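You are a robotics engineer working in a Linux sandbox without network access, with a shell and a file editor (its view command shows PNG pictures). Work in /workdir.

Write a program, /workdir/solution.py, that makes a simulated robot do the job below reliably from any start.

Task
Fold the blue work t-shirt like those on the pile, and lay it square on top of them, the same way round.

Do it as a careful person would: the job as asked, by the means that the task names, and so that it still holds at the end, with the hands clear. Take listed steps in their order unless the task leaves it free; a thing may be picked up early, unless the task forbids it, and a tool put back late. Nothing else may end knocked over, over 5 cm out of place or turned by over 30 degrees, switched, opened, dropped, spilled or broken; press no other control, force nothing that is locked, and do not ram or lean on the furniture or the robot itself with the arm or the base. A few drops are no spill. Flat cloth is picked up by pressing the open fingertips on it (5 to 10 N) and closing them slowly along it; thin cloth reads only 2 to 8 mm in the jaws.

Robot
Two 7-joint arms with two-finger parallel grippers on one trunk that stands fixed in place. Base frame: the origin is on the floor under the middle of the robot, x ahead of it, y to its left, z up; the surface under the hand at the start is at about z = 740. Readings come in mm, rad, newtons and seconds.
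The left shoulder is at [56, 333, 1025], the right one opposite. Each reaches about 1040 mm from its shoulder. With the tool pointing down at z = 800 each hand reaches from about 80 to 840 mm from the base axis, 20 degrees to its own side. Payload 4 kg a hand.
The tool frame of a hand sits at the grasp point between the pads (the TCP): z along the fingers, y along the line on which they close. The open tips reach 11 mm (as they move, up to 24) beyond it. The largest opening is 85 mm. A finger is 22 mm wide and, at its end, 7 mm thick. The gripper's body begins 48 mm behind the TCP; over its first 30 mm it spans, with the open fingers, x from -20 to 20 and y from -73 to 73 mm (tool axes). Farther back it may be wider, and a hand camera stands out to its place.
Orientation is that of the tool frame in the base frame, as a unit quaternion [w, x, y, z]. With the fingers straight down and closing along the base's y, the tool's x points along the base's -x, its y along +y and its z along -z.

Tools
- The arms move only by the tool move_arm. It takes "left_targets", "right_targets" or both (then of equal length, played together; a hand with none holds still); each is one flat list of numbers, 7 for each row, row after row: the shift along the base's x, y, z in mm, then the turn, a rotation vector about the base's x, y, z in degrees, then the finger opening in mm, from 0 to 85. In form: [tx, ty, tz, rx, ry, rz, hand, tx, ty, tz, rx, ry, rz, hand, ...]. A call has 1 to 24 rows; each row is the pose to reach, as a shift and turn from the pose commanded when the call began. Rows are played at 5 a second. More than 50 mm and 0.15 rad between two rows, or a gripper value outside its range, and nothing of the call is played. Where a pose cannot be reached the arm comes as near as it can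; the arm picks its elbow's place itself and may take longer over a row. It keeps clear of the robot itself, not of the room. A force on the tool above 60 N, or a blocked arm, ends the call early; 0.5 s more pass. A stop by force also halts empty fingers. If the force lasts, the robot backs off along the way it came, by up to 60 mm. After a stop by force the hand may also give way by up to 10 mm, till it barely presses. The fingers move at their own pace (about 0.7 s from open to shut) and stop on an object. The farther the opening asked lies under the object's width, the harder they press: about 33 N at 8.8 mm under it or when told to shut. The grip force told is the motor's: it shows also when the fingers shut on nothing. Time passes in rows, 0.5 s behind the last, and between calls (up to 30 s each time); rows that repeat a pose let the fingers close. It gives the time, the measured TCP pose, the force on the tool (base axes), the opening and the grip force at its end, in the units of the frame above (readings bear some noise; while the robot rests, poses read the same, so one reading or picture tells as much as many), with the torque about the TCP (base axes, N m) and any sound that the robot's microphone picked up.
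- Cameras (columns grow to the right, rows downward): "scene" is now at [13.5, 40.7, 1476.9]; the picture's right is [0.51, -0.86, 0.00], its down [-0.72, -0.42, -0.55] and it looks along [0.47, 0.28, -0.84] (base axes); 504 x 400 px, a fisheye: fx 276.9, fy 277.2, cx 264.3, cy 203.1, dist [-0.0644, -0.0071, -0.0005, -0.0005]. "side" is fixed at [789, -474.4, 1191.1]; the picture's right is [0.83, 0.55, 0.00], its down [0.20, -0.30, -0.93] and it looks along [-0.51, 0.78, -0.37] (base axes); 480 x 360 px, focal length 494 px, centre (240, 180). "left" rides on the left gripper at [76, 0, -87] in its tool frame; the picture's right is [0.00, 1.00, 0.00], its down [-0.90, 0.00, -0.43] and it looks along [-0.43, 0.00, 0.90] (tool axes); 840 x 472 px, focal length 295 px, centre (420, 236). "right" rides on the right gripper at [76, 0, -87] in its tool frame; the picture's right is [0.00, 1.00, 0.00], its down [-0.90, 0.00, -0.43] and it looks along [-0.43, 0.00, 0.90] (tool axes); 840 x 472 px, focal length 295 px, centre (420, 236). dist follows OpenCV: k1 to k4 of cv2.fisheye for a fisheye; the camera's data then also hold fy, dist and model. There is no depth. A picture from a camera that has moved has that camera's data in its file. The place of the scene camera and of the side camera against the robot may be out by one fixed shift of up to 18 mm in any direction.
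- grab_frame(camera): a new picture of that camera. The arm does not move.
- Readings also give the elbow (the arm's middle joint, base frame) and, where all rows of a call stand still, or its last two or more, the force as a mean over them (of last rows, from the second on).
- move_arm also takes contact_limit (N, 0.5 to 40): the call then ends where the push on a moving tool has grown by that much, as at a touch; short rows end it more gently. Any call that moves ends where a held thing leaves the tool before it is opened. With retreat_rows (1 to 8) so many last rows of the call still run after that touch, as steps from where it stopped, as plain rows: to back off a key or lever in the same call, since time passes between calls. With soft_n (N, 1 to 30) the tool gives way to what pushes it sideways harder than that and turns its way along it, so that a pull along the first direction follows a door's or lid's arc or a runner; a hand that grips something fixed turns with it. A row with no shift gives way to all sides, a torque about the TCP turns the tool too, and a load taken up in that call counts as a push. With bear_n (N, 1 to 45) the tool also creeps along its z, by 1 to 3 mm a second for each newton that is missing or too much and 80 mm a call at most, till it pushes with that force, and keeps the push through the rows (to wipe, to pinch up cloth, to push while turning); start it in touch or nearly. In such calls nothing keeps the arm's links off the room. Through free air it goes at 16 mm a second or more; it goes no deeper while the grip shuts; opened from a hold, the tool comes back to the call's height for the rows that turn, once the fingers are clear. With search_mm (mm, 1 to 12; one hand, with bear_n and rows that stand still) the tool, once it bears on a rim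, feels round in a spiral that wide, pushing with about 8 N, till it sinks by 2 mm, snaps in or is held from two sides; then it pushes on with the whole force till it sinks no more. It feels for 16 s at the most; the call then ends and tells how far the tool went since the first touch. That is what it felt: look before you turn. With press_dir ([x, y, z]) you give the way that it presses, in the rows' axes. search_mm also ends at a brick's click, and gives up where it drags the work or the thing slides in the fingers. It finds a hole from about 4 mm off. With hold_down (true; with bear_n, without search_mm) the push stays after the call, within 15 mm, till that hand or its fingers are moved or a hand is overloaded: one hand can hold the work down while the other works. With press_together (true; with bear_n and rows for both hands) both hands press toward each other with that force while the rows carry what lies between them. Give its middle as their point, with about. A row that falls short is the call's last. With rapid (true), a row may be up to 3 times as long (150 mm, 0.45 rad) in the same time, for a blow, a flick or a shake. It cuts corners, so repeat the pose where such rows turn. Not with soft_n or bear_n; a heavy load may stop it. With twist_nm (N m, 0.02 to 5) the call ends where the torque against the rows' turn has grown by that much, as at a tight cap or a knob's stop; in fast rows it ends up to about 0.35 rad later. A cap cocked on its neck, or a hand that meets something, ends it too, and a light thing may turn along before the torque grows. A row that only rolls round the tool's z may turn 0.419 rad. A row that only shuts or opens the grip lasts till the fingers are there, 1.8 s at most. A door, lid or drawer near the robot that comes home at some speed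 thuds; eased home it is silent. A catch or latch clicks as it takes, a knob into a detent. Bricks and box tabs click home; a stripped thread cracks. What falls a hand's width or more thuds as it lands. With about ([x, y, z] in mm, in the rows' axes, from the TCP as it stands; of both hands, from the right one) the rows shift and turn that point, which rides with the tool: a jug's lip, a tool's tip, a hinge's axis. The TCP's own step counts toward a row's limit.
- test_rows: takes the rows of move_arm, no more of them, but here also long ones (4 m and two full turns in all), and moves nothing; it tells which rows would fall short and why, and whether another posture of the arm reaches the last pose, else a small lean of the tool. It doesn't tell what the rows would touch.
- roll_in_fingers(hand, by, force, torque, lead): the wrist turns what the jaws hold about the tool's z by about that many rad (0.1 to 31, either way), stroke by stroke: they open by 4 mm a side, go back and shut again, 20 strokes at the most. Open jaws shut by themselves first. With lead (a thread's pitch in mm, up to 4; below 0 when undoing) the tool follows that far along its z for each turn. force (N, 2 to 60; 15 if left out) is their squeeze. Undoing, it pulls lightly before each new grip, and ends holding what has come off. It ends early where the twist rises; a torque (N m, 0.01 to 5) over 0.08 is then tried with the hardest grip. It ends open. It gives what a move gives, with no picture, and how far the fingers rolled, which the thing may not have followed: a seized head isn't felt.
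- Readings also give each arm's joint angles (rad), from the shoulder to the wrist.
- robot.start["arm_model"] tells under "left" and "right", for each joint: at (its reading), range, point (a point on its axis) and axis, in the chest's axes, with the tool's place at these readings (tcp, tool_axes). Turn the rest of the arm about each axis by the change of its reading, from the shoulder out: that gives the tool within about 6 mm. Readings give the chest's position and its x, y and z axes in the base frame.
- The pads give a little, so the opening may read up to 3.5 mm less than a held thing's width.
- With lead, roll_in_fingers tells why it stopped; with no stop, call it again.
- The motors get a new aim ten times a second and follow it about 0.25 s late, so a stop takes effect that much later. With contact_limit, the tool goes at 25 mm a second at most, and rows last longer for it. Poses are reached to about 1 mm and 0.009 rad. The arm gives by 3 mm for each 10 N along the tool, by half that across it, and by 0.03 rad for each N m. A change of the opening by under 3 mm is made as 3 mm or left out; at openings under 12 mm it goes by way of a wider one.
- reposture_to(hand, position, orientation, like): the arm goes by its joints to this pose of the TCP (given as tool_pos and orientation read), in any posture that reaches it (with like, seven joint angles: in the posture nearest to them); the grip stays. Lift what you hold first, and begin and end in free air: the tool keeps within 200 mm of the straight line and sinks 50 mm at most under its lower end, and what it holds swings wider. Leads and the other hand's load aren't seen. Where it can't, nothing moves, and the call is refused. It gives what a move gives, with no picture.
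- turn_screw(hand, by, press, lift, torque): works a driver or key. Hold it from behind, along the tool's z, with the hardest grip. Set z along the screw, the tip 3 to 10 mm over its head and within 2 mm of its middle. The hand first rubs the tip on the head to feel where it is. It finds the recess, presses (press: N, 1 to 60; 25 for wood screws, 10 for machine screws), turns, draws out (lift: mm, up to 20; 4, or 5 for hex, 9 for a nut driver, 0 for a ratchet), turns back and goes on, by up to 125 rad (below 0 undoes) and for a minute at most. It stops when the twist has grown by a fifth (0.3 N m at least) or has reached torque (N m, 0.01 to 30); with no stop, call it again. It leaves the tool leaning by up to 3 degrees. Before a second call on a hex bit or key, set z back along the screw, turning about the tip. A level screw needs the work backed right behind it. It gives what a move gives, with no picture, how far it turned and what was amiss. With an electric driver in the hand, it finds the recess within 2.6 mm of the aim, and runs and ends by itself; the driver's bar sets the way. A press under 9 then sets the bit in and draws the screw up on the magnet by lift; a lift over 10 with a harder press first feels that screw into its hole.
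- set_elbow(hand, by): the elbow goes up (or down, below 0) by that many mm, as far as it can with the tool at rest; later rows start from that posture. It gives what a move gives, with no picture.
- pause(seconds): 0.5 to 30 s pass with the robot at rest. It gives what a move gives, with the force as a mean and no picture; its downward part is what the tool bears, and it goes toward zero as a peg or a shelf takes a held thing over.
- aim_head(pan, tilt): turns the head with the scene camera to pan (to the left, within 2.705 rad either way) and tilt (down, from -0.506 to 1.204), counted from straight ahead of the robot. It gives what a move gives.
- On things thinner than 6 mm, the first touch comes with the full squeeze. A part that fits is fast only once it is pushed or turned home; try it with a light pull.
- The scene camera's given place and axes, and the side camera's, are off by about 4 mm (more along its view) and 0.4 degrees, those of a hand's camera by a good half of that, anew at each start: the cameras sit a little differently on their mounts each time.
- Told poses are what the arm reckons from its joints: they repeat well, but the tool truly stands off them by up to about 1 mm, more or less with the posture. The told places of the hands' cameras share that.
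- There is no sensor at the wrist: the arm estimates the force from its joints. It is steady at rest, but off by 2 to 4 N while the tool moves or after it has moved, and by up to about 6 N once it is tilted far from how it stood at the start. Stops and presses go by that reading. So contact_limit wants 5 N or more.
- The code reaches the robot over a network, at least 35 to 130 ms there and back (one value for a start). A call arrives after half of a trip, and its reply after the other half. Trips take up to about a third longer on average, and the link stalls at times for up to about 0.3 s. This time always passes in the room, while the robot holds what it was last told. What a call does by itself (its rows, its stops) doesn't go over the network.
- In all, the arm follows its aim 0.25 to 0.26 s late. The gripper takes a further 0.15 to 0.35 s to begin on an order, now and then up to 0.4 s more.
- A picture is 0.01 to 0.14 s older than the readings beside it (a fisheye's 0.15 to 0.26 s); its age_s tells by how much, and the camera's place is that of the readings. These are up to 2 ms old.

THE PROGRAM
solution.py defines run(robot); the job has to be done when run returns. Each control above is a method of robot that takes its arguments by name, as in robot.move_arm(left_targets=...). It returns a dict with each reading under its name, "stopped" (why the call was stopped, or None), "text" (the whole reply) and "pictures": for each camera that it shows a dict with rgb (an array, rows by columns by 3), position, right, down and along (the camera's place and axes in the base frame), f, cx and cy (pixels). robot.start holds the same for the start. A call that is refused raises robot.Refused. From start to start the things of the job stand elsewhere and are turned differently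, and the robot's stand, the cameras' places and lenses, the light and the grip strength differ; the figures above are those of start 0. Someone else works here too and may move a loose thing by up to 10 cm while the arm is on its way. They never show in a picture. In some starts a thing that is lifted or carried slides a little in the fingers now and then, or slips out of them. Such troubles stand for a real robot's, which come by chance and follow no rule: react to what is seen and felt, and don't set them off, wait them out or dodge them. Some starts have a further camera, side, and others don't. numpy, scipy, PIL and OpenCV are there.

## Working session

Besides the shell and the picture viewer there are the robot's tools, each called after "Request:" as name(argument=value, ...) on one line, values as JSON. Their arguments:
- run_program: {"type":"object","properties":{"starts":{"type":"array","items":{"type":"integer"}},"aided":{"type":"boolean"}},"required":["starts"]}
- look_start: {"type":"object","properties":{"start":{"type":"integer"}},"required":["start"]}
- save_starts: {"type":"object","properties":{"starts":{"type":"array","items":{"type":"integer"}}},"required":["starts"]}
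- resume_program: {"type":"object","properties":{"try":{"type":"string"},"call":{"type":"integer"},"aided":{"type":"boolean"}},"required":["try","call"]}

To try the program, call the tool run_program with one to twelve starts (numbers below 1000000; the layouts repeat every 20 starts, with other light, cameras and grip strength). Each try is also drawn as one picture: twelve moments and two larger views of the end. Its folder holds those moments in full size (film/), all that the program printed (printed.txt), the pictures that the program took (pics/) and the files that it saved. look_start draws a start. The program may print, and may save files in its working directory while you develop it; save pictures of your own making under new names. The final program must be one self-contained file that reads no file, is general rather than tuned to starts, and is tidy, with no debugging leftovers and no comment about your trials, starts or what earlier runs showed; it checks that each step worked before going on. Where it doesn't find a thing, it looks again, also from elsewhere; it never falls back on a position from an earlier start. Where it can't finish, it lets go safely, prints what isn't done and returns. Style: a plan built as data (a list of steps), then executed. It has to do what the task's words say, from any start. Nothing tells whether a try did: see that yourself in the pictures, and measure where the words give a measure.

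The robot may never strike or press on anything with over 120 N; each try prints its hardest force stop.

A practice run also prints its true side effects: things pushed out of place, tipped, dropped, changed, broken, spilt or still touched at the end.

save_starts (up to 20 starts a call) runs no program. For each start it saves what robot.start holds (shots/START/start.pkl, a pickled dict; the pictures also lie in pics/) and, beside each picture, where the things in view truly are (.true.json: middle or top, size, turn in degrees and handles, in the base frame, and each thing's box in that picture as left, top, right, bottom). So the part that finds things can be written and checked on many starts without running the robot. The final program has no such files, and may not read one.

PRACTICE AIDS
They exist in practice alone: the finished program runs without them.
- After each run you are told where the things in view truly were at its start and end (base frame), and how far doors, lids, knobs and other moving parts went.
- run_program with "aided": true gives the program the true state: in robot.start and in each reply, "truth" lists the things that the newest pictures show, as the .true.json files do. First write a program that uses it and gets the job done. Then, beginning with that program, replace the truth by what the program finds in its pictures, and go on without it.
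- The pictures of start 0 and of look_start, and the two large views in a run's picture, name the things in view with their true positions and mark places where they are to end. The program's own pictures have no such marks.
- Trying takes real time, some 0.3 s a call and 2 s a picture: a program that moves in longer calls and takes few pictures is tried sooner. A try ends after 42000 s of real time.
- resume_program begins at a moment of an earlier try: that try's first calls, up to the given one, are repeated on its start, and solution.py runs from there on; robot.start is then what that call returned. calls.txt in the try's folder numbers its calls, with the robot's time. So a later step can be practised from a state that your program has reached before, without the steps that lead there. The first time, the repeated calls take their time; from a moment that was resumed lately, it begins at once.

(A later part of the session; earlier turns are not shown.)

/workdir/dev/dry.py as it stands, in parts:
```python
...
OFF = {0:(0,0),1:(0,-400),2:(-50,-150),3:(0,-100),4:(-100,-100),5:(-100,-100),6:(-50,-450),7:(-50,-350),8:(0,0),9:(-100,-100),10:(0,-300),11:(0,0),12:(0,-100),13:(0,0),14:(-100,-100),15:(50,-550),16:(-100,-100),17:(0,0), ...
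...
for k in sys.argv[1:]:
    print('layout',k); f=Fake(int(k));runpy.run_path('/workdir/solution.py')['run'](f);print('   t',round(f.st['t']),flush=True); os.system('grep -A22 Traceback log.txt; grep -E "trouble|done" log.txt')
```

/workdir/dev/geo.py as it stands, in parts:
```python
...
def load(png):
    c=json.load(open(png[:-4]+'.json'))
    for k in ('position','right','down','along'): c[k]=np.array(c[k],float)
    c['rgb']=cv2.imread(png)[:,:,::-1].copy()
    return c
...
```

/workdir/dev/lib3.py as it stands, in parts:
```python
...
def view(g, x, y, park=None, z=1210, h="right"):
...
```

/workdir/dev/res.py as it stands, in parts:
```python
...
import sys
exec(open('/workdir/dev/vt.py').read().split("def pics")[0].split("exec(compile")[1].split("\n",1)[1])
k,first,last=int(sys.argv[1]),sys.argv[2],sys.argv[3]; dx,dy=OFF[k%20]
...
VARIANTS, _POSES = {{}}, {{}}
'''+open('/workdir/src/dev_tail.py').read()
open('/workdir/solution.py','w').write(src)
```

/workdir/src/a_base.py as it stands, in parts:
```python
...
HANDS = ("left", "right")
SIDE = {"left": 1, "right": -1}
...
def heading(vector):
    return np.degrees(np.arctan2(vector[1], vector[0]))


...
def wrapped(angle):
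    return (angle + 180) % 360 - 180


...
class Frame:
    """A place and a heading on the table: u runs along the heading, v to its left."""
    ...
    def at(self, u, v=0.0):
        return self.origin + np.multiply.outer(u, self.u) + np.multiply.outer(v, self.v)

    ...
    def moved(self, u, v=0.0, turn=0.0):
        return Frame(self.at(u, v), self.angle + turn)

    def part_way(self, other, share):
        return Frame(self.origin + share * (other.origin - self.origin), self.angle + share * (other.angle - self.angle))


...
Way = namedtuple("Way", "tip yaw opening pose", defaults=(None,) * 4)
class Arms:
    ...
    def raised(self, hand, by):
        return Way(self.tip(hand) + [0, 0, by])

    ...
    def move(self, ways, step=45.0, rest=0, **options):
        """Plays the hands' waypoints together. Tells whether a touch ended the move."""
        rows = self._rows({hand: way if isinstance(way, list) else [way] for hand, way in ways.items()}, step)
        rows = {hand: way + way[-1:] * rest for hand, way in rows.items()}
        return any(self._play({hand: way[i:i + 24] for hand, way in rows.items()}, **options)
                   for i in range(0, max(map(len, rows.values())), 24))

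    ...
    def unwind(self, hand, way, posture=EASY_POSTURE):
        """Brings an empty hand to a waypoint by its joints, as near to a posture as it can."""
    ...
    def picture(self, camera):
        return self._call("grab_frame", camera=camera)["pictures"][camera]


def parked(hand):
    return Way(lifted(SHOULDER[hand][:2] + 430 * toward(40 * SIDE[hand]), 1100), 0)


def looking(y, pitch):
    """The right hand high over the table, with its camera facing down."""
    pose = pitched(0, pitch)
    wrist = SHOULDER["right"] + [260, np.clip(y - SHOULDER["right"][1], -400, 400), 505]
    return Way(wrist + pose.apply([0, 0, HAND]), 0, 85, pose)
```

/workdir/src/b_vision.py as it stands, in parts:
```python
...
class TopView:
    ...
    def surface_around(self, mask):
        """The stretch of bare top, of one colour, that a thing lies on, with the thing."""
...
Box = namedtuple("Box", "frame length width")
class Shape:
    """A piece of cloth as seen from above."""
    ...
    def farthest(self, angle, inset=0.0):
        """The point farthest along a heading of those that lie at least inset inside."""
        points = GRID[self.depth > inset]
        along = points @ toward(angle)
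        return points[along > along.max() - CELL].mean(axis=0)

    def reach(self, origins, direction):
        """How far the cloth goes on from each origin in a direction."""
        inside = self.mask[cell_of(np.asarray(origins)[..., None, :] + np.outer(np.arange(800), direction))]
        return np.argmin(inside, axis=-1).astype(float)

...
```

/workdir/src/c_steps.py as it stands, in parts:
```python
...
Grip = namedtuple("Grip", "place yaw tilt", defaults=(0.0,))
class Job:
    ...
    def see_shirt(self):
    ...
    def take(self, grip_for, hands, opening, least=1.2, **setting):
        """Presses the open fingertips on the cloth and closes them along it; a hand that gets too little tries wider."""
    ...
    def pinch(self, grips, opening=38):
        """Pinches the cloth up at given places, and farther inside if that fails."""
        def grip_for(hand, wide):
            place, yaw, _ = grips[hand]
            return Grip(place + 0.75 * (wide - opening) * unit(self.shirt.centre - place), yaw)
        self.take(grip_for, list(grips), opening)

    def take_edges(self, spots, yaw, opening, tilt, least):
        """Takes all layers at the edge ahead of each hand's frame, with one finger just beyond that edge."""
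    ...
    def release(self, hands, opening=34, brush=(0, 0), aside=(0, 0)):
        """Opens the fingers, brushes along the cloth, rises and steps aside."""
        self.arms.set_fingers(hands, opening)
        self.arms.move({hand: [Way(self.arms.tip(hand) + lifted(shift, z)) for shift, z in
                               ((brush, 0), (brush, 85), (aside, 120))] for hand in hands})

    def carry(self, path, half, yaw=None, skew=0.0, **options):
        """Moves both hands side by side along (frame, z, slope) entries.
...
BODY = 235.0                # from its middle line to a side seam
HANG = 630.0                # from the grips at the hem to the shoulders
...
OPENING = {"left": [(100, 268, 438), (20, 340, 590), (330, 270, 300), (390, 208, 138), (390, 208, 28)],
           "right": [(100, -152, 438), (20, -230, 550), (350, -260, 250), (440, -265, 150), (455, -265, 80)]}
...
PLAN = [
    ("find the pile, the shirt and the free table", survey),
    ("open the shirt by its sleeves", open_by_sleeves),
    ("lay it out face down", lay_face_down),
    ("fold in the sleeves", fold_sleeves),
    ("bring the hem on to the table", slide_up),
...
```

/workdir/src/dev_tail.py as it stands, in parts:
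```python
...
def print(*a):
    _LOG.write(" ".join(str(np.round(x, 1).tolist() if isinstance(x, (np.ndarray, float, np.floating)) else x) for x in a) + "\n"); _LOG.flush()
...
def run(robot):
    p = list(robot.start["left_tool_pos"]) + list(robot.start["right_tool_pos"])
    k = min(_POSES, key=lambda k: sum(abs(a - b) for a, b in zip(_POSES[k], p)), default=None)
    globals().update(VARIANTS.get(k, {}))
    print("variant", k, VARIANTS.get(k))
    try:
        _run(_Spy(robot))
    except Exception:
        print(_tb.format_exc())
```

View /workdir/v/m.png

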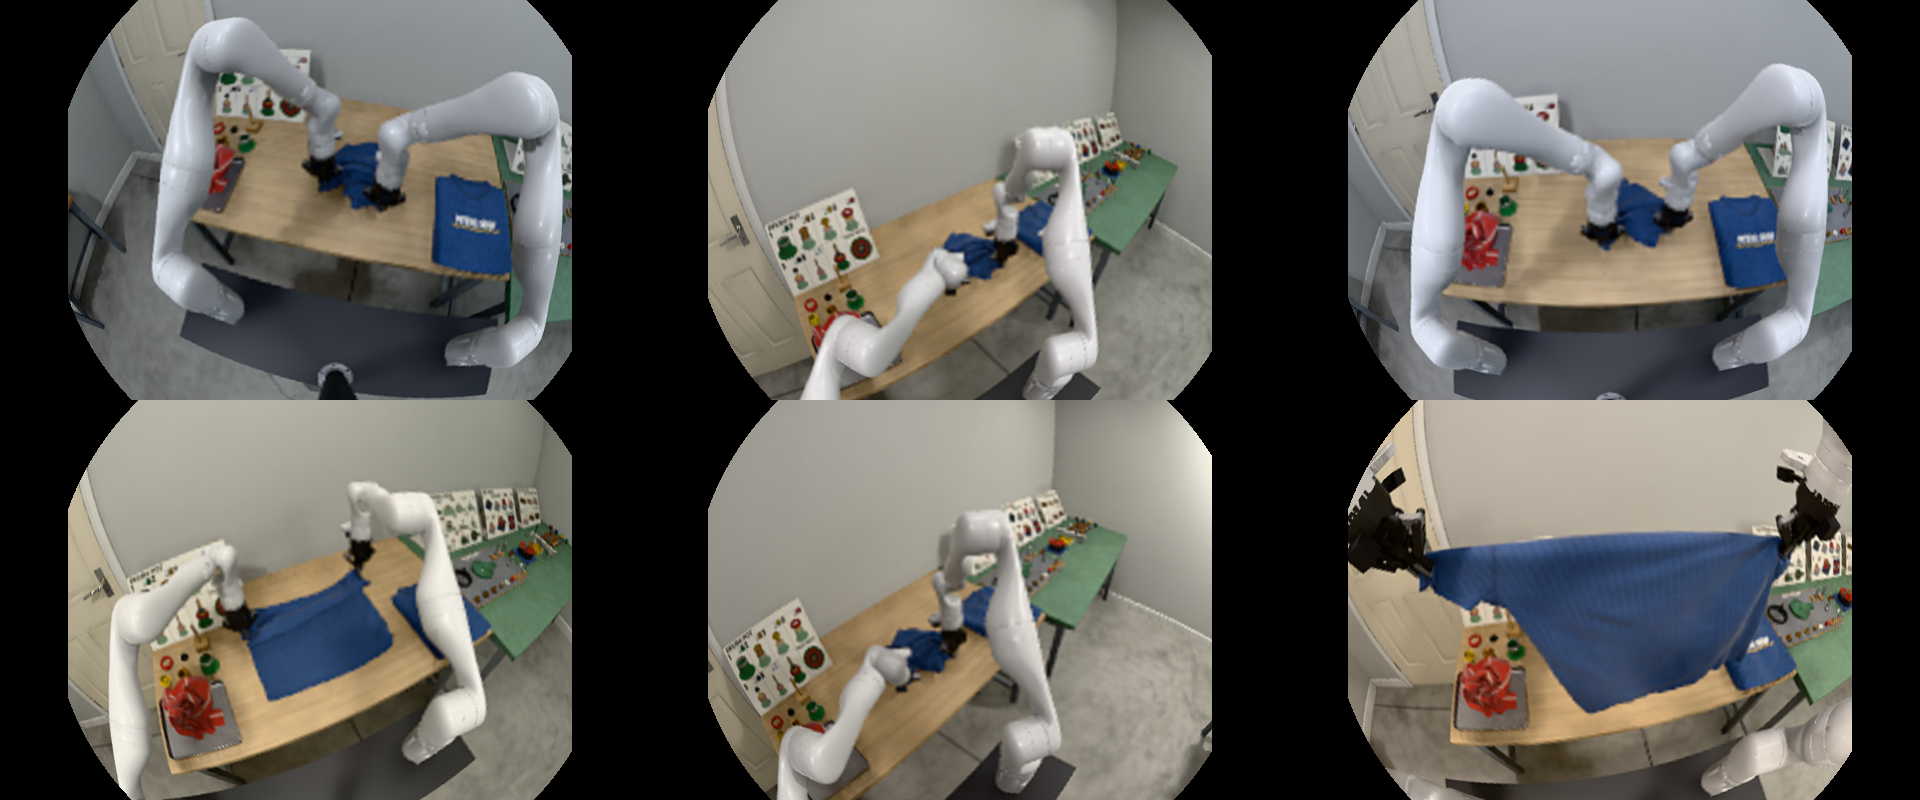

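```bash
cd /workdir && ls shots | tr '\n' ' '; cat dev/vt.py | head -30; cat dev/dry.py | head -70
```

```text
0 1 10 100 101 102 104 11 115 119 12 13 14 15 16 17 18 19 2 3 4 5 6 60 62 63 64 65 68 7 8 80 81 82 84 9 95 99 import sys,glob,json; sys.path.insert(0,'/workdir/dev')
import geo; from mont import mont
import os
src=''.join(open('/workdir/src/'+f).read() for f in ('a_base.py','b_vision.py','c_steps.py') if os.path.exists('/workdir/src/'+f))
exec(compile(src,'src','exec'))
OFF = {0:(0,0),1:(0,-400),2:(-50,-150),3:(0,-100),4:(-100,-100),5:(-100,-100),6:(-50,-450),7:(-50,-350),8:(0,0),9:(-100,-100),10:(0,-300),11:(0,0),12:(0,-100),13:(0,0),14:(-100,-100),15:(50,-550),16:(-100,-100),17:(0,0),18:(-100,-400),19:(-100,-450)}
def pics(run,k): return [geo.load(f) for f in sorted(glob.glob(f'/workdir/runs/{run}_start{k}/pics/*_right.png')) if '/000_' not in f]
class Canvas:
    def __init__(s,rgb,x0,x1,y0,y1,res=1.0,gamma=0.8):
        xs=np.arange(x1,x0,-res);ys=np.arange(y1,y0,-res);X,Y=np.meshgrid(xs,ys,indexing='ij')
        o=cv2.remap(np.float32(rgb),np.float32((Y-GRID[0,0,1])/CELL),np.float32((X-GRID[0,0,0])/CELL),cv2.INTER_LINEAR)
        s.im=np.ascontiguousarray(np.clip(255*(np.maximum(o,0)/255)**gamma,0,255).astype(np.uint8)[:,:,::-1]);s.a=(x1,y1,res)
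    def p(s,q): return (int(round((s.a[1]-q[1])/s.a[2])),int(round((s.a[0]-q[0])/s.a[2])))
    def dot(s,q,c=(0,0,255),r=4): cv2.circle(s.im,s.p(q),r,c,-1)
    def line(s,pts,c=(0,255,255),closed=False): cv2.polylines(s.im,[np.int32([s.p(q) for q in pts])],closed,c,1)
    def mask(s,m,c=(0,255,0)):
        for k in cv2.findContours(np.uint8(m),cv2.RETR_LIST,cv2.CHAIN_APPROX_NONE)[0]: s.line(GRID[k[:,0,1],k[:,0,0]],c,True)
import sys,pickle,runpy,numpy as np,json,glob,os,cv2
from scipy.spatial.transform import Rotation as Rot
OFF = {0:(0,0),1:(0,-400),2:(-50,-150),3:(0,-100),4:(-100,-100),5:(-100,-100),6:(-50,-450),7:(-50,-350),8:(0,0),9:(-100,-100),10:(0,-300),11:(0,0),12:(0,-100),13:(0,0),14:(-100,-100),15:(50,-550),16:(-100,-100),17:(0,0),18:(-100,-400),19:(-100,-450)}
def rect(x0,x1,y0,y1): return np.array([[x0,y0],[x0,y1],[x1,y1],[x1,y0]],float)
def sym(h): h=np.array(h,float); return np.vstack([h,h[::-1]*[1,-1]])
def place(p,o,a): c,s=np.cos(np.radians(a)),np.sin(np.radians(a)); return p@np.array([[c,s],[-s,c]])+o
TOP=[(-24,0),(-20,50),(0,80),(-18,95)]
class Fake:
    class Refused(Exception): pass
    def __init__(s,k):
        s.start=pickle.load(open(f'/workdir/shots/{k}/start.pkl','rb')); s.st=dict(s.start); s.st['stopped']=None; s.off=np.array(OFF[k%20],float)
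        s.pile=np.array([481,-352.])+s.off; s.ptop=779; s.said=set()
        s.shirt=np.array([[445,-45],[470,-10],[450,50],[520,110],[490,150],[530,195],[570,160],[700,130],[715,0],[530,-80]],float)+s.off
        s.o,s.a,s.len=None,0,650
    def R(s,h): q=s.st[h+'_orientation']; return Rot.from_quat(list(q[1:])+[q[0]])
    def tip(s,h): return np.array(s.st[h+'_tool_pos'])+s.R(h).apply([0,0,22])
    def step(s):
        f=sys._getframe(); names=[]
        while f: names.append(f.f_code.co_name); f=f.f_back
        return names[names.index('run')-1], names
    def say(s,*a):
        if a[:3] not in s.said: s.said.add(a[:3]); print('   ',*a)
    def move_arm(s,**kw):
        step,names=s.step(); s.st['stopped']=None; tr={}; before={h:s.tip(h) for h in('left','right')}
        for h in('left','right'):
            q0=s.R(h); p0=np.array(s.st[h+'_tool_pos'])
            if h+'_targets' not in kw: tr[h]=(p0[None],Rot.concatenate([q0])); continue
            r=np.array(kw[h+'_targets']).reshape(-1,7);assert len(r)<=24 and np.isfinite(r).all()
            a=np.vstack([np.zeros(7),r])
            assert np.linalg.norm(np.diff(a[:,:3],axis=0),axis=1).max()<=50,'step'
            R=Rot.from_rotvec(a[:,3:6],degrees=True);assert (R[1:]*R[:-1].inv()).magnitude().max()<=0.15,'turn'
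            tr[h]=(p0+a[:,:3],R*q0)
            n=np.linalg.norm(p0+a[:,:3]-(R*q0).apply([0,0,310.])-[60,330 if h=='left' else -330,1025],axis=1)
            if n.max()>722 or n.min()<262: s.say('reach',step,h,round(n.min()),round(n.max()),np.round(p0+r[-1,:3]))
            s.st[h+'_tool_pos']=list(p0+r[-1,:3]);rows=len(r)
            q=(R[-1]*q0).as_quat();s.st[h+'_orientation']=[q[3],*q[:3]]
            s.st[h+'_grip_width']=max(r[-1,6],3);s.st[h+'_finger_force']=30
            if 'press' in names:
                lean=np.degrees(np.arccos(min(1,-s.R(h).apply([0,0,1])[2])))
                if lean>24: s.say('lean',step,h,round(lean))
            if 'contact_limit' in kw:
                t=s.tip(h); z=s.ptop if (np.abs(t[:2]-s.pile)<[180,138]).all() else (729 if r[-1,6]>80 else 741)
                if t[2]<z:
                    s.st[h+'_tool_pos'][2]+=z-t[2]; s.st['stopped']='changed by'
                    lean=np.degrees(np.arccos(min(1,-s.R(h).apply([0,0,1])[2])))
                    if lean>24: s.say('lean',step,h,round(lean))
        pts=np.array([[0,0,0],[0,0,-80],[0,0,-160],[0,0,-240],[0,0,-310],[76,0,-87.]])
        P={h:np.stack([tr[h][0]+tr[h][1].apply(p) for p in pts],1) for h in tr}
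        d=np.linalg.norm(P['left'][:,:,None]-P['right'][:,None],axis=-1).min()
        if d<135: s.say('close',step,'',round(d))
        for h in P:
            q=P[h]-[*s.off,0]
            if ((q[...,0]>795-35+0.3*(q[...,2]-740))&(q[...,1]>312-50)&(q[...,2]<1040)).any(): s.say('stand',step,h)
        s.st['t']+=rows*0.2+0.6
        mid=(s.tip('left')+s.tip('right'))[:2]/2
        if step=='open_by_sleeves' and 'release' in names: s.shirt=place(sym([(0,0),(0,290),(-60,290),(-80,235),(-340,220),(-340,0)]),s.off+[700,122],3)
        if step=='lay_face_down' and 'carry' in names and s.tip('left')[2]>1400: s.a=np.degrees(np.arctan2(*(s.tip('left')-s.tip('right'))[1::-1]))-90; s.o=mid
        if step=='lay_face_down' and 'carry' in names and s.tip('left')[2]<800:
            s.len=min(np.linalg.norm(s.o-mid)+24,s.o[0]-300-s.off[0]); s.half=TOP+[(-80,230),(-150,285),(-280,260),(-285,235),(-999,225),(-999,0)]; s.say('landing','','',np.round(s.o-s.off),round(s.a),round(s.len))
        if step=='fold_sleeves' and 'release' in names: s.half=TOP+[(-40,138),(-250,142),(-600,225),(-999,225),(-999,0)]
        if step=='slide_up' and 'slide' in names and s.o[0]<980+s.off[0]: s.o=place(np.array([[985+s.off[0]-s.o[0],0]]),s.o,s.a)[0]; s.len=670
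        if step=='fold_lower_sides' and 'release' in names: s.half=TOP+[(-40,138),(-250,142),(-400,175),(-600,120),(-999,120),(-999,0)]
        if step=='draw_in_seams' and 'release' in names: s.half=TOP+[(-40,138),(-250,142),(-999,130),(-999,0)]
        if step=='fold_in_half' and 'release' in names and s.len>400: s.half=TOP+[(-40,138),(-999,140),(-999,0)]; s.len=370; s.o=place(np.array([[100.,0]]),mid,s.a)[0]
        if step.startswith('turn_') and 'slide' in names and 'bear_n' in kw and 'press' not in names: s.a=-90 if s.a>-45 else -180; s.o=place(np.array([[195.,0]]),mid,s.a)[0]
        if step=='lay_on_pile' and 'carry' in names and np.abs(mid-s.pile)[1]<50: s.o=None; s.shirt=None; s.ptop=799
        for h in tr:
            if h+'_targets' in kw and 'take_edges' in names and kw[h+'_targets'][-1]==0: s.st[h+'_grip_width']=8
        if 'push_pile' in names and 'contact_limit' not in kw and s.tip('right')[2]<745 and before['right'][2]<745:
            y=s.tip('right')[1]; s.pile[1]=max(s.pile[1],y+149) if before['right'][1]<s.pile[1] else min(s.pile[1],y-149); s.say('pile',step,'',np.round(s.pile-s.off))
```

```bash
cd /workdir && cat > dev/exp.py <<'X'
# usage: exp.py extra.py  -> solution.py that skips the survey and runs EXP[start] (a list of step functions)
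import sys,pickle,re
exec(open('/workdir/dev/vt.py').read().split("def pics")[0].split("exec(compile")[1].split("\n",1)[1])
src=''.join(open('/workdir/src/'+f).read() for f in ('a_base.py','b_vision.py','c_steps.py'))
extra=open(sys.argv[1]).read()
g={}; exec(src+extra,g); ks=list(g['EXP'])
poses={k:[float(x) for h in ('left','right') for x in pickle.load(open(f'/workdir/shots/{k}/start.pkl','rb'))[h+'_tool_pos']] for k in ks}
src+=f'''
_POSES, _OFF, VARIANTS = {poses}, {OFF}, {{}}
_real_survey = survey
def survey(job):
    arms = job.arms; dx, dy = _OFF[_K % 20]
    job.table, job.pile_top = 741.0, 778.0
    job.pile = Box(Frame((481 + dx, -351 + dy), 0.5), 357.0, 275.0); job.pile_heading = 0.5
    job.near, job.far, job.left, job.right = 299 + dx, 990 + dx, 460 + dy, -203 + dy
    job.middle, job.open_x = (job.left + job.right) / 2, job.near + 400
    arms.unwind("left", parked("left")); arms.unwind("right", looking(job.middle - 60, 6))
    job.see_shirt()
    job.room = Shape(job.view.surface_around(job.shirt.mask)).depth
{extra}
'''+open('/workdir/src/dev_tail.py').read().replace('''    print("variant"''','''    globals()["_K"] = k
    PLAN[:] = [("setup", survey)] + [(f.__name__, f) for f in EXP[k]]
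    if lay_on_pile not in EXP[k]: globals()["lay_on_pile"] = lambda job: None; PLAN.append(("end", globals()["lay_on_pile"]))
    print("variant"''')
open('/workdir/solution.py','w').write(src); print(ks)
X
mkdir -p exp && cat > exp/e39.py <<'X'
def snap(job):
    job.arms.picture("scene")
    with suppress(Trouble):
        job.arms.picture("side")

def opening(left, right):
    def open_by_sleeves(job):
        heap = job.shirt
        angle = heading(np.subtract(*heap.corners(0))) - 90
        job.pinch({"left": Grip(heap.farthest(angle + 150, 17), 0), "right": Grip(heap.farthest(angle - 125, 11), 0)}, 40)
        origin = np.array([job.near, job.middle, job.table])
        paths = {"left": left, "right": right}
        job.arms.move({hand: [job.arms.raised(hand, 180)] + [Way(origin + point) for point in path[:2]]
                       for hand, path in paths.items()}, rest=2)
        snap(job)
        job.arms.move({hand: [Way(origin + point) for point in path[2:]] for hand, path in paths.items()})
        job.release(HANDS, 40)
        job.see_shirt()
    return open_by_sleeves

def take_hem(job):
    corners = job.shirt.corners(0)
    angle = heading(np.subtract(*corners)) - 90
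    job.take_edges({hand: Frame(corner, angle).moved(30, -SIDE[hand] * 60, turn=SIDE[hand] * 90)
                    for hand, corner in zip(HANDS, corners)}, angle, 48, tilt=4, least=2.7)
    return Frame(np.mean([job.arms.tip(hand) for hand in HANDS], axis=0), angle)

def low_pass(job):
    start, end = take_hem(job), Frame((job.near + 130, job.middle - 20), 0)
    job.carry([(start.moved(70), job.table + 200), (end.moved(-10), job.table + 170), (end.moved(-50), job.table + 80)], BODY - 36)
    job.carry([(end, job.table + 15)], BODY - 46)
    job.release(HANDS)
    job.see_shirt()

def high_pass(job):
    start, end = take_hem(job), Frame((job.near + 110, job.middle - 20), 0)
    land = end.moved(320)
    job.carry([(start.part_way(land, share), job.table + z) for share, z in ((0.4, 240), (0.8, 575), (1, HANG + 70))], BODY - 36, rest=3)
    snap(job)
    job.carry([(land, job.table + 370), (end.moved(-30), job.table + 70)], BODY - 36)
    job.carry([(end, job.table + 15)], BODY - 46)
    job.release(HANDS)
    job.see_shirt()

def flick(job):
    corners = job.shirt.corners(0)
    angle = heading(np.subtract(*corners)) - 90
    spot = Frame(corners[1], angle).moved(60, 110, turn=180)
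    def grip_for(hand, wide):
        beyond = job.shirt.reach(spot.at(0, [-10, 0, 10]), spot.u).max() + 8
        return Grip(spot.at(beyond - wide / 2), angle + 90, 4 * np.sign(wrapped(angle + 90 - spot.angle)))
    job.take(grip_for, ["right"], 48, 2.7, freedom=9, thickness=3, force=8)
    tip = job.arms.tip("right")
    job.arms.move({"right": [Way(tip + d) for d in ([0, 20, 100], [-10, 25, 190], [-50, -10, 130], [-20, 70, 20])]})
    job.release(["right"])
    job.see_shirt()

L, R = OPENING["left"], OPENING["right"]
EXP = {0: [opening([L[0], (20, 340, 630), (330, 270, 310)] + L[3:], [(100, -152, 470), (20, -230, 630), (350, -260, 290)] + R[3:]), lay_face_down],
       8: [opening([(100, 268, 470), (30, 340, 690), (40, 340, 600), (330, 270, 300)] + L[3:], [(100, -152, 470), (30, -230, 690), (40, -230, 600), (350, -260, 270)] + R[3:]), lay_face_down],
       11: [opening([(60, 268, 438), (-50, 340, 600), (330, 270, 300)] + L[3:], [(60, -152, 438), (-50, -230, 590), (350, -260, 250)] + R[3:]), lay_face_down],
       13: [opening(L, R), low_pass, lay_face_down],
       17: [opening(L, R), high_pass, lay_face_down],
       3: [opening(L, R), flick, lay_face_down]}
X
python3 dev/exp.py exp/e39.py; sed -n 70,140p dev/dry.py
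```

```text
[0, 8, 11, 13, 17, 3]
            y=s.tip('right')[1]; s.pile[1]=max(s.pile[1],y+149) if before['right'][1]<s.pile[1] else min(s.pile[1],y-149); s.say('pile',step,'',np.round(s.pile-s.off))
        if s.o is not None and hasattr(s,'half'): s.shirt=place(np.maximum(sym(s.half),[-s.len,-999]),s.o,s.a)
        return dict(s.st)
    def reposture_to(s,hand,position,orientation,like=None):
        s.st[hand+'_tool_pos']=position;s.st[hand+'_orientation']=orientation;s.st[hand+'_joint angles']=like;return dict(s.st)
    def aim_head(s,**kw): return dict(s.st)
    def grab_frame(s,camera):
        if camera=='scene': return {'truth':[{'name':'work','own_corners':[[680+s.off[0],s.off[1]+40,742]]*4}],'pictures':{'scene':dict(along=[0,0,0])}}
        R=s.R(camera); c=dict(position=np.array(s.st[camera+'_tool_pos'])+R.apply([76,0,-87]),right=R.apply([0,1,0]),down=R.apply([-.903,0,-.43]),along=R.apply([-.43,0,.903]),f=295,cx=420,cy=236)
        u,v=np.meshgrid((np.arange(840)-420)/295,(np.arange(472)-236)/295); d=c['along']+u[...,None]*c['right']+v[...,None]*c['down']
        im=np.full((472,840,3),130,np.uint8); o=s.off
        pile=place(sym(TOP+[(-40,138),(-360,138),(-360,0)]),s.pile+[180,0],0)
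        for poly,z,col in ((rect(300,990,-510,730)+o,740,(205,175,125)),(rect(795,990,312,730)+o,740,(220,220,220)),(rect(330,680,457,720)+o,740,(120,120,130)),(s.shirt,744,(50,80,150)),(pile,s.ptop-10,(50,80,150)),(rect(-25,15,-85,85)+s.pile,s.ptop,(230,230,230))):
            if poly is None: continue
            m=cv2.fillPoly(np.zeros((2400,1200),np.uint8),[np.int32(poly+[0,1400])],1)
            t=(z-c['position'][2])/np.minimum(d[...,2],-1e-3); P=c['position'][:2]+t[...,None]*d[...,:2]+[0,1400]
            im[cv2.remap(m,np.float32(P[...,0]),np.float32(P[...,1]),cv2.INTER_NEAREST)>0]=col
        return {'pictures':{camera:dict(c,rgb=im)}}
    def __getattr__(s,n): raise AttributeError(n)
os.makedirs('/tmp/dry',exist_ok=True);os.chdir('/tmp/dry')
for k in sys.argv[1:]:
    print('layout',k); f=Fake(int(k));runpy.run_path('/workdir/solution.py')['run'](f);print('   t',round(f.st['t']),flush=True); os.system('grep -A22 Traceback log.txt; grep -E "trouble|done" log.txt')
```

```bash
cd /workdir && sed -i "s/if camera=='scene': return {'truth':\[{'name':'work','own_corners':\[\[680+s.off\[0\],s.off\[1\]+40,742\]\]\*4}\],'pictures':{'scene':/if camera in('scene','side'): return {'truth':[{'name':'work','own_corners':[[680+s.off[0],s.off[1]+40,742]]*4}],'pictures':{camera:/" dev/dry.py && grep -o "^_POSES, _OFF, VARIANTS = {[^}]*}" solution.py && python3 dev/dry.py 0 8 11 13 17 3 2>/dev/null | grep -v "^step"
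```

```text
_POSES, _OFF, VARIANTS = {0: [437.3, 323.2, 1096.4, 438.1, -139.9, 1084.0], 8: [478.1, 258.2, 1072.8, 454.0, -75.3, 1053.0], 11: [471.9, 269.1, 1029.4, 524.3, -142.9, 1030.3], 13: [481.3, 252.8, 1052.0, 445.6, -113.6, 1107.9], 17: [474.0, 266.2, 1053.3, 433.6, -153.5, 1059.2], 3: [500.5, 211.4, 1016.0, 513.5, -177.4, 1043.1]}
layout 0
    landing   [954.   9.] -4 629
   t 54
done
layout 8
    landing   [954.   9.] -4 629
   t 55
done
layout 11
    landing   [954.   9.] -4 629
   t 55
done
layout 13
    landing   [954.   9.] -4 629
   t 71
done
layout 17
    landing   [954.   9.] -4 629
   t 78
done
layout 3
    landing   [954.   9.] -4 629
   t 74
done
```

Request:
run_program(starts=[0,8,11,13,17,3], aided=true)

```text
start 0: the program ran to its end; ended at 86 s after 38 calls; force stops 0; side effects: none; picture: runs/039_start0/film.png
truly, at the start (base frame, mm): blue work t-shirt middle [571.0, 43.0, 777.0], its own corners (two of the hem, then the upper outer ends) [[466.0, 22.0, 742.0], [571.0, 77.0, 742.0], [502.0, 172.0, 741.0], [513.0, -3.0, 741.0]], the middle of its top edge [696.0, 124.0, 742.0], 14% lying open; folded blue t-shirt middle [481.0, -352.0, 769.0], turned -89.0 degrees; folded blue t-shirt middle [498.0, -347.0, 749.0], turned -91.0 degrees; red towel middle [482.0, 597.0, 767.0], its own corners [[453.0, 618.0, 745.0], [409.0, 495.0, 745.0], [559.0, 553.0, 768.0], [577.0, 715.0, 741.0]], 25% lying open; brush pot middle [636.0, 495.0, 765.0], turned -90.0 degrees; steel tray middle [447.0, 587.0, 752.0], turned -90.0 degrees
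truly, at the end (base frame, mm): blue work t-shirt middle [660.0, 30.0, 745.0], its own corners (two of the hem, then the upper outer ends) [[304.0, -171.0, 749.0], [330.0, 267.0, 742.0], [836.0, 244.0, 741.0], [786.0, -190.0, 741.0]], the middle of its top edge [955.0, 10.0, 742.0], 86% lying open; red towel middle [482.0, 597.0, 767.0], its own corners [[453.0, 618.0, 745.0], [409.0, 495.0, 745.0], [559.0, 553.0, 768.0], [577.0, 715.0, 741.0]], 25% lying open; steel tray middle [447.0, 587.0, 752.0], turned -90.0 degrees; pot funnel middle [620.0, 673.0, 762.0], turned -90.0 degrees; pot strainer middle [620.0, 591.0, 760.0], turned -90.0 degrees

start 8: the program ran to its end; ended at 92 s after 39 calls; force stops 0; side effects: none; picture: runs/039_start8/film.png
truly, at the start (base frame, mm): blue work t-shirt middle [603.0, 128.0, 777.0], its own corners (two of the hem, then the upper outer ends) [[511.0, 75.0, 742.0], [593.0, 160.0, 742.0], [498.0, 229.0, 741.0], [563.0, 66.0, 741.0]], the middle of its top edge [697.0, 243.0, 742.0], 14% lying open; folded blue t-shirt middle [481.0, -352.0, 769.0], turned -89.0 degrees; folded blue t-shirt middle [498.0, -347.0, 749.0], turned -91.0 degrees; brush pot middle [636.0, 495.0, 765.0], turned -90.0 degrees; pot brush middle [734.0, 505.0, 802.0], turned -90.0 degrees
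truly, at the end (base frame, mm): blue work t-shirt middle [663.0, 32.0, 746.0], its own corners (two of the hem, then the upper outer ends) [[309.0, -154.0, 759.0], [327.0, 265.0, 742.0], [823.0, 236.0, 744.0], [849.0, -200.0, 772.0]], the middle of its top edge [950.0, 21.0, 742.0], 85% lying open; red towel middle [482.0, 597.0, 767.0], its own corners [[453.0, 618.0, 745.0], [409.0, 495.0, 745.0], [559.0, 553.0, 768.0], [577.0, 715.0, 741.0]], 25% lying open; steel tray middle [447.0, 587.0, 752.0], turned -90.0 degrees; pot funnel middle [620.0, 673.0, 762.0], turned -90.0 degrees; pot strainer middle [620.0, 591.0, 760.0], turned -90.0 degrees

start 11: the program ran to its end; ended at 91 s after 38 calls; force stops 0; side effects: none; picture: runs/039_start11/film.png
truly, at the start (base frame, mm): blue work t-shirt middle [570.0, 46.0, 777.0], its own corners (two of the hem, then the upper outer ends) [[464.0, 48.0, 742.0], [578.0, 79.0, 742.0], [531.0, 187.0, 741.0], [503.0, 13.0, 741.0]], the middle of its top edge [709.0, 98.0, 742.0], 14% lying open; folded blue t-shirt middle [481.0, -352.0, 769.0], turned -89.0 degrees; folded blue t-shirt middle [498.0, -347.0, 749.0], turned -91.0 degrees; brush pot middle [636.0, 495.0, 765.0], turned -90.0 degrees; pot brush middle [734.0, 505.0, 802.0], turned -90.0 degrees; red towel middle [482.0, 597.0, 767.0], its own corners [[453.0, 618.0, 745.0], [409.0, 495.0, 745.0], [559.0, 553.0, 768.0], [577.0, 715.0, 741.0]], 25% lying open; steel tray middle [447.0, 587.0, 752.0], turned -90.0 degrees; pot strainer middle [620.0, 591.0, 760.0], turned -90.0 degrees; brush block middle [734.0, 505.0, 753.0], turned -90.0 degrees
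truly, at the end (base frame, mm): blue work t-shirt middle [657.0, 22.0, 747.0], its own corners (two of the hem, then the upper outer ends) [[324.0, -156.0, 742.0], [322.0, 263.0, 753.0], [832.0, 233.0, 741.0], [796.0, -235.0, 741.0]], the middle of its top edge [964.0, 6.0, 742.0], 86% lying open; red towel middle [482.0, 597.0, 767.0], its own corners [[453.0, 618.0, 745.0], [409.0, 495.0, 745.0], [559.0, 553.0, 768.0], [577.0, 715.0, 741.0]], 25% lying open; steel tray middle [447.0, 587.0, 752.0], turned -90.0 degrees; pot funnel middle [620.0, 673.0, 762.0], turned -90.0 degrees; pot strainer middle [620.0, 591.0, 760.0], turned -90.0 degrees

start 13: the program ran to its end; ended at 120 s after 53 calls; force stops 0; side effects: none; picture: runs/039_start13/film.png
truly, at the start (base frame, mm): blue work t-shirt middle [595.0, 124.0, 777.0], its own corners (two of the hem, then the upper outer ends) [[521.0, 47.0, 742.0], [576.0, 152.0, 742.0], [465.0, 190.0, 741.0], [574.0, 53.0, 741.0]], the middle of its top edge [651.0, 261.0, 742.0], 14% lying open; brush pot middle [636.0, 495.0, 765.0], turned -90.0 degrees; folded blue t-shirt middle [481.0, -352.0, 769.0], turned -89.0 degrees; folded blue t-shirt middle [498.0, -347.0, 749.0], turned -91.0 degrees; pot brush middle [734.0, 505.0, 802.0], turned -90.0 degrees; red towel middle [482.0, 597.0, 767.0], its own corners [[453.0, 618.0, 745.0], [409.0, 495.0, 745.0], [559.0, 553.0, 768.0], [577.0, 715.0, 741.0]], 25% lying open
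truly, at the end (base frame, mm): blue work t-shirt middle [625.0, 21.0, 748.0], its own corners (two of the hem, then the upper outer ends) [[311.0, -125.0, 749.0], [323.0, 257.0, 742.0], [810.0, 229.0, 741.0], [742.0, -192.0, 741.0]], the middle of its top edge [909.0, -39.0, 742.0], 78% lying open; red towel middle [482.0, 597.0, 767.0], its own corners [[453.0, 618.0, 745.0], [409.0, 495.0, 745.0], [559.0, 553.0, 768.0], [577.0, 715.0, 741.0]], 25% lying open; steel tray middle [447.0, 587.0, 752.0], turned -90.0 degrees; pot funnel middle [620.0, 673.0, 762.0], turned -90.0 degrees; pot strainer middle [620.0, 591.0, 760.0], turned -90.0 degrees

start 17: the program ran to its end; ended at 125 s after 58 calls; force stops 0; side effects: none; picture: runs/039_start17/film.png
truly, at the start (base frame, mm): blue work t-shirt middle [537.0, 92.0, 777.0], its own corners (two of the hem, then the upper outer ends) [[431.0, 79.0, 742.0], [541.0, 125.0, 742.0], [480.0, 226.0, 741.0], [475.0, 50.0, 741.0]], the middle of its top edge [668.0, 161.0, 742.0], 14% lying open; folded blue t-shirt middle [481.0, -352.0, 769.0], turned -89.0 degrees; folded blue t-shirt middle [498.0, -347.0, 749.0], turned -91.0 degrees; brush pot middle [636.0, 495.0, 765.0], turned -90.0 degrees; pot brush middle [734.0, 505.0, 802.0], turned -90.0 degrees; red towel middle [482.0, 597.0, 767.0], its own corners [[453.0, 618.0, 745.0], [409.0, 495.0, 745.0], [559.0, 553.0, 768.0], [577.0, 715.0, 741.0]], 25% lying open; steel tray middle [447.0, 587.0, 752.0], turned -90.0 degrees
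truly, at the end (base frame, mm): blue work t-shirt middle [638.0, 40.0, 746.0], its own corners (two of the hem, then the upper outer ends) [[300.0, -157.0, 749.0], [328.0, 287.0, 753.0], [797.0, 251.0, 741.0], [774.0, -184.0, 741.0]], the middle of its top edge [946.0, 24.0, 742.0], 86% lying open; red towel middle [482.0, 597.0, 767.0], its own corners [[453.0, 618.0, 745.0], [409.0, 495.0, 745.0], [559.0, 553.0, 768.0], [577.0, 715.0, 741.0]], 25% lying open; steel tray middle [447.0, 587.0, 752.0], turned -90.0 degrees; pot funnel middle [620.0, 673.0, 762.0], turned -90.0 degrees; pot strainer middle [620.0, 591.0, 760.0], turned -90.0 degrees

start 3: the program ran to its end; ended at 82 s after 36 calls; force stops 0; side effects: none; picture: runs/039_start3/film.png
truly, at the start (base frame, mm): blue work t-shirt middle [559.0, -32.0, 777.0], its own corners (two of the hem, then the upper outer ends) [[462.0, -76.0, 742.0], [552.0, 1.0, 742.0], [463.0, 78.0, 741.0], [512.0, -91.0, 741.0]], the middle of its top edge [663.0, 74.0, 742.0], 14% lying open; brush pot middle [636.0, 395.0, 765.0], turned -90.0 degrees; pot brush middle [734.0, 405.0, 802.0], turned -90.0 degrees; red towel middle [483.0, 497.0, 767.0], its own corners [[453.0, 518.0, 745.0], [409.0, 395.0, 745.0], [559.0, 453.0, 768.0], [577.0, 614.0, 741.0]], 25% lying open; folded blue t-shirt middle [481.0, -452.0, 769.0], turned -89.0 degrees; steel tray middle [447.0, 487.0, 752.0], turned -90.0 degrees; pot strainer middle [620.0, 491.0, 760.0], turned -90.0 degrees; folded blue t-shirt middle [498.0, -447.0, 749.0], turned -91.0 degrees; brush block middle [734.0, 405.0, 753.0], turned -90.0 degrees; dust lid middle [708.0, 487.0, 750.0], turned -90.0 degrees
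truly, at the end (base frame, mm): blue work t-shirt middle [649.0, -4.0, 753.0], its own corners (two of the hem, then the upper outer ends) [[361.0, -149.0, 742.0], [372.0, 140.0, 751.0], [663.0, 245.0, 757.0], [722.0, -268.0, 741.0]], the middle of its top edge [740.0, 50.0, 742.0], 51% lying open; red towel middle [483.0, 497.0, 767.0], its own corners [[453.0, 518.0, 745.0], [409.0, 395.0, 745.0], [559.0, 453.0, 768.0], [577.0, 614.0, 741.0]], 25% lying open; steel tray middle [447.0, 487.0, 752.0], turned -90.0 degrees; pot funnel middle [620.0, 573.0, 762.0], turned -90.0 degrees; pot strainer middle [620.0, 491.0, 760.0], turned -90.0 degrees
```

```bash
cd /workdir; PAD=1 python3 dev/looks.py 039 4 480 0:1 8:1 11:1 > /dev/null; python3 dev/looks.py 039 4 480 0:1 8:1 11:1 3:1 13:1 17:1; grep -h -E "trouble|done|Trace" runs/039_*/log.txt; python3 - <<'X'
from PIL import Image
import glob
fs=[f for k in (0,8,11,13,17,3) for f in sorted(glob.glob(f'/workdir/runs/039_start{k}/pics/*_s*.png')) if '/000_' not in f]
print([f[18:] for f in fs])
M=Image.new('RGB',(480*4,380*((len(fs)+3)//4)))
for i,f in enumerate(fs): M.paste(Image.open(f).convert('RGB').resize((480,380)),(i%4*480,i//4*380))
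M.save('/workdir/v/n.png')
X
```

```text
done
done
done
done
trouble: the hem does not lie open
Traceback (most recent call last):
Traceback (most recent call last):
done
['start0/pics/018_scene.png', 'start0/pics/019_side.png', 'start0/pics/040_scene.png', 'start8/pics/020_scene.png', 'start8/pics/021_side.png', 'start8/pics/042_scene.png', 'start11/pics/018_scene.png', 'start11/pics/019_side.png', 'start11/pics/040_scene.png', 'start13/pics/020_scene.png', 'start13/pics/021_side.png', 'start13/pics/060_scene.png', 'start17/pics/019_scene.png', 'start17/pics/020_side.png', 'start17/pics/041_scene.png', 'start17/pics/042_scene.png', 'start17/pics/043_side.png', 'start17/pics/066_scene.png', 'start3/pics/018_scene.png', 'start3/pics/019_side.png']
```

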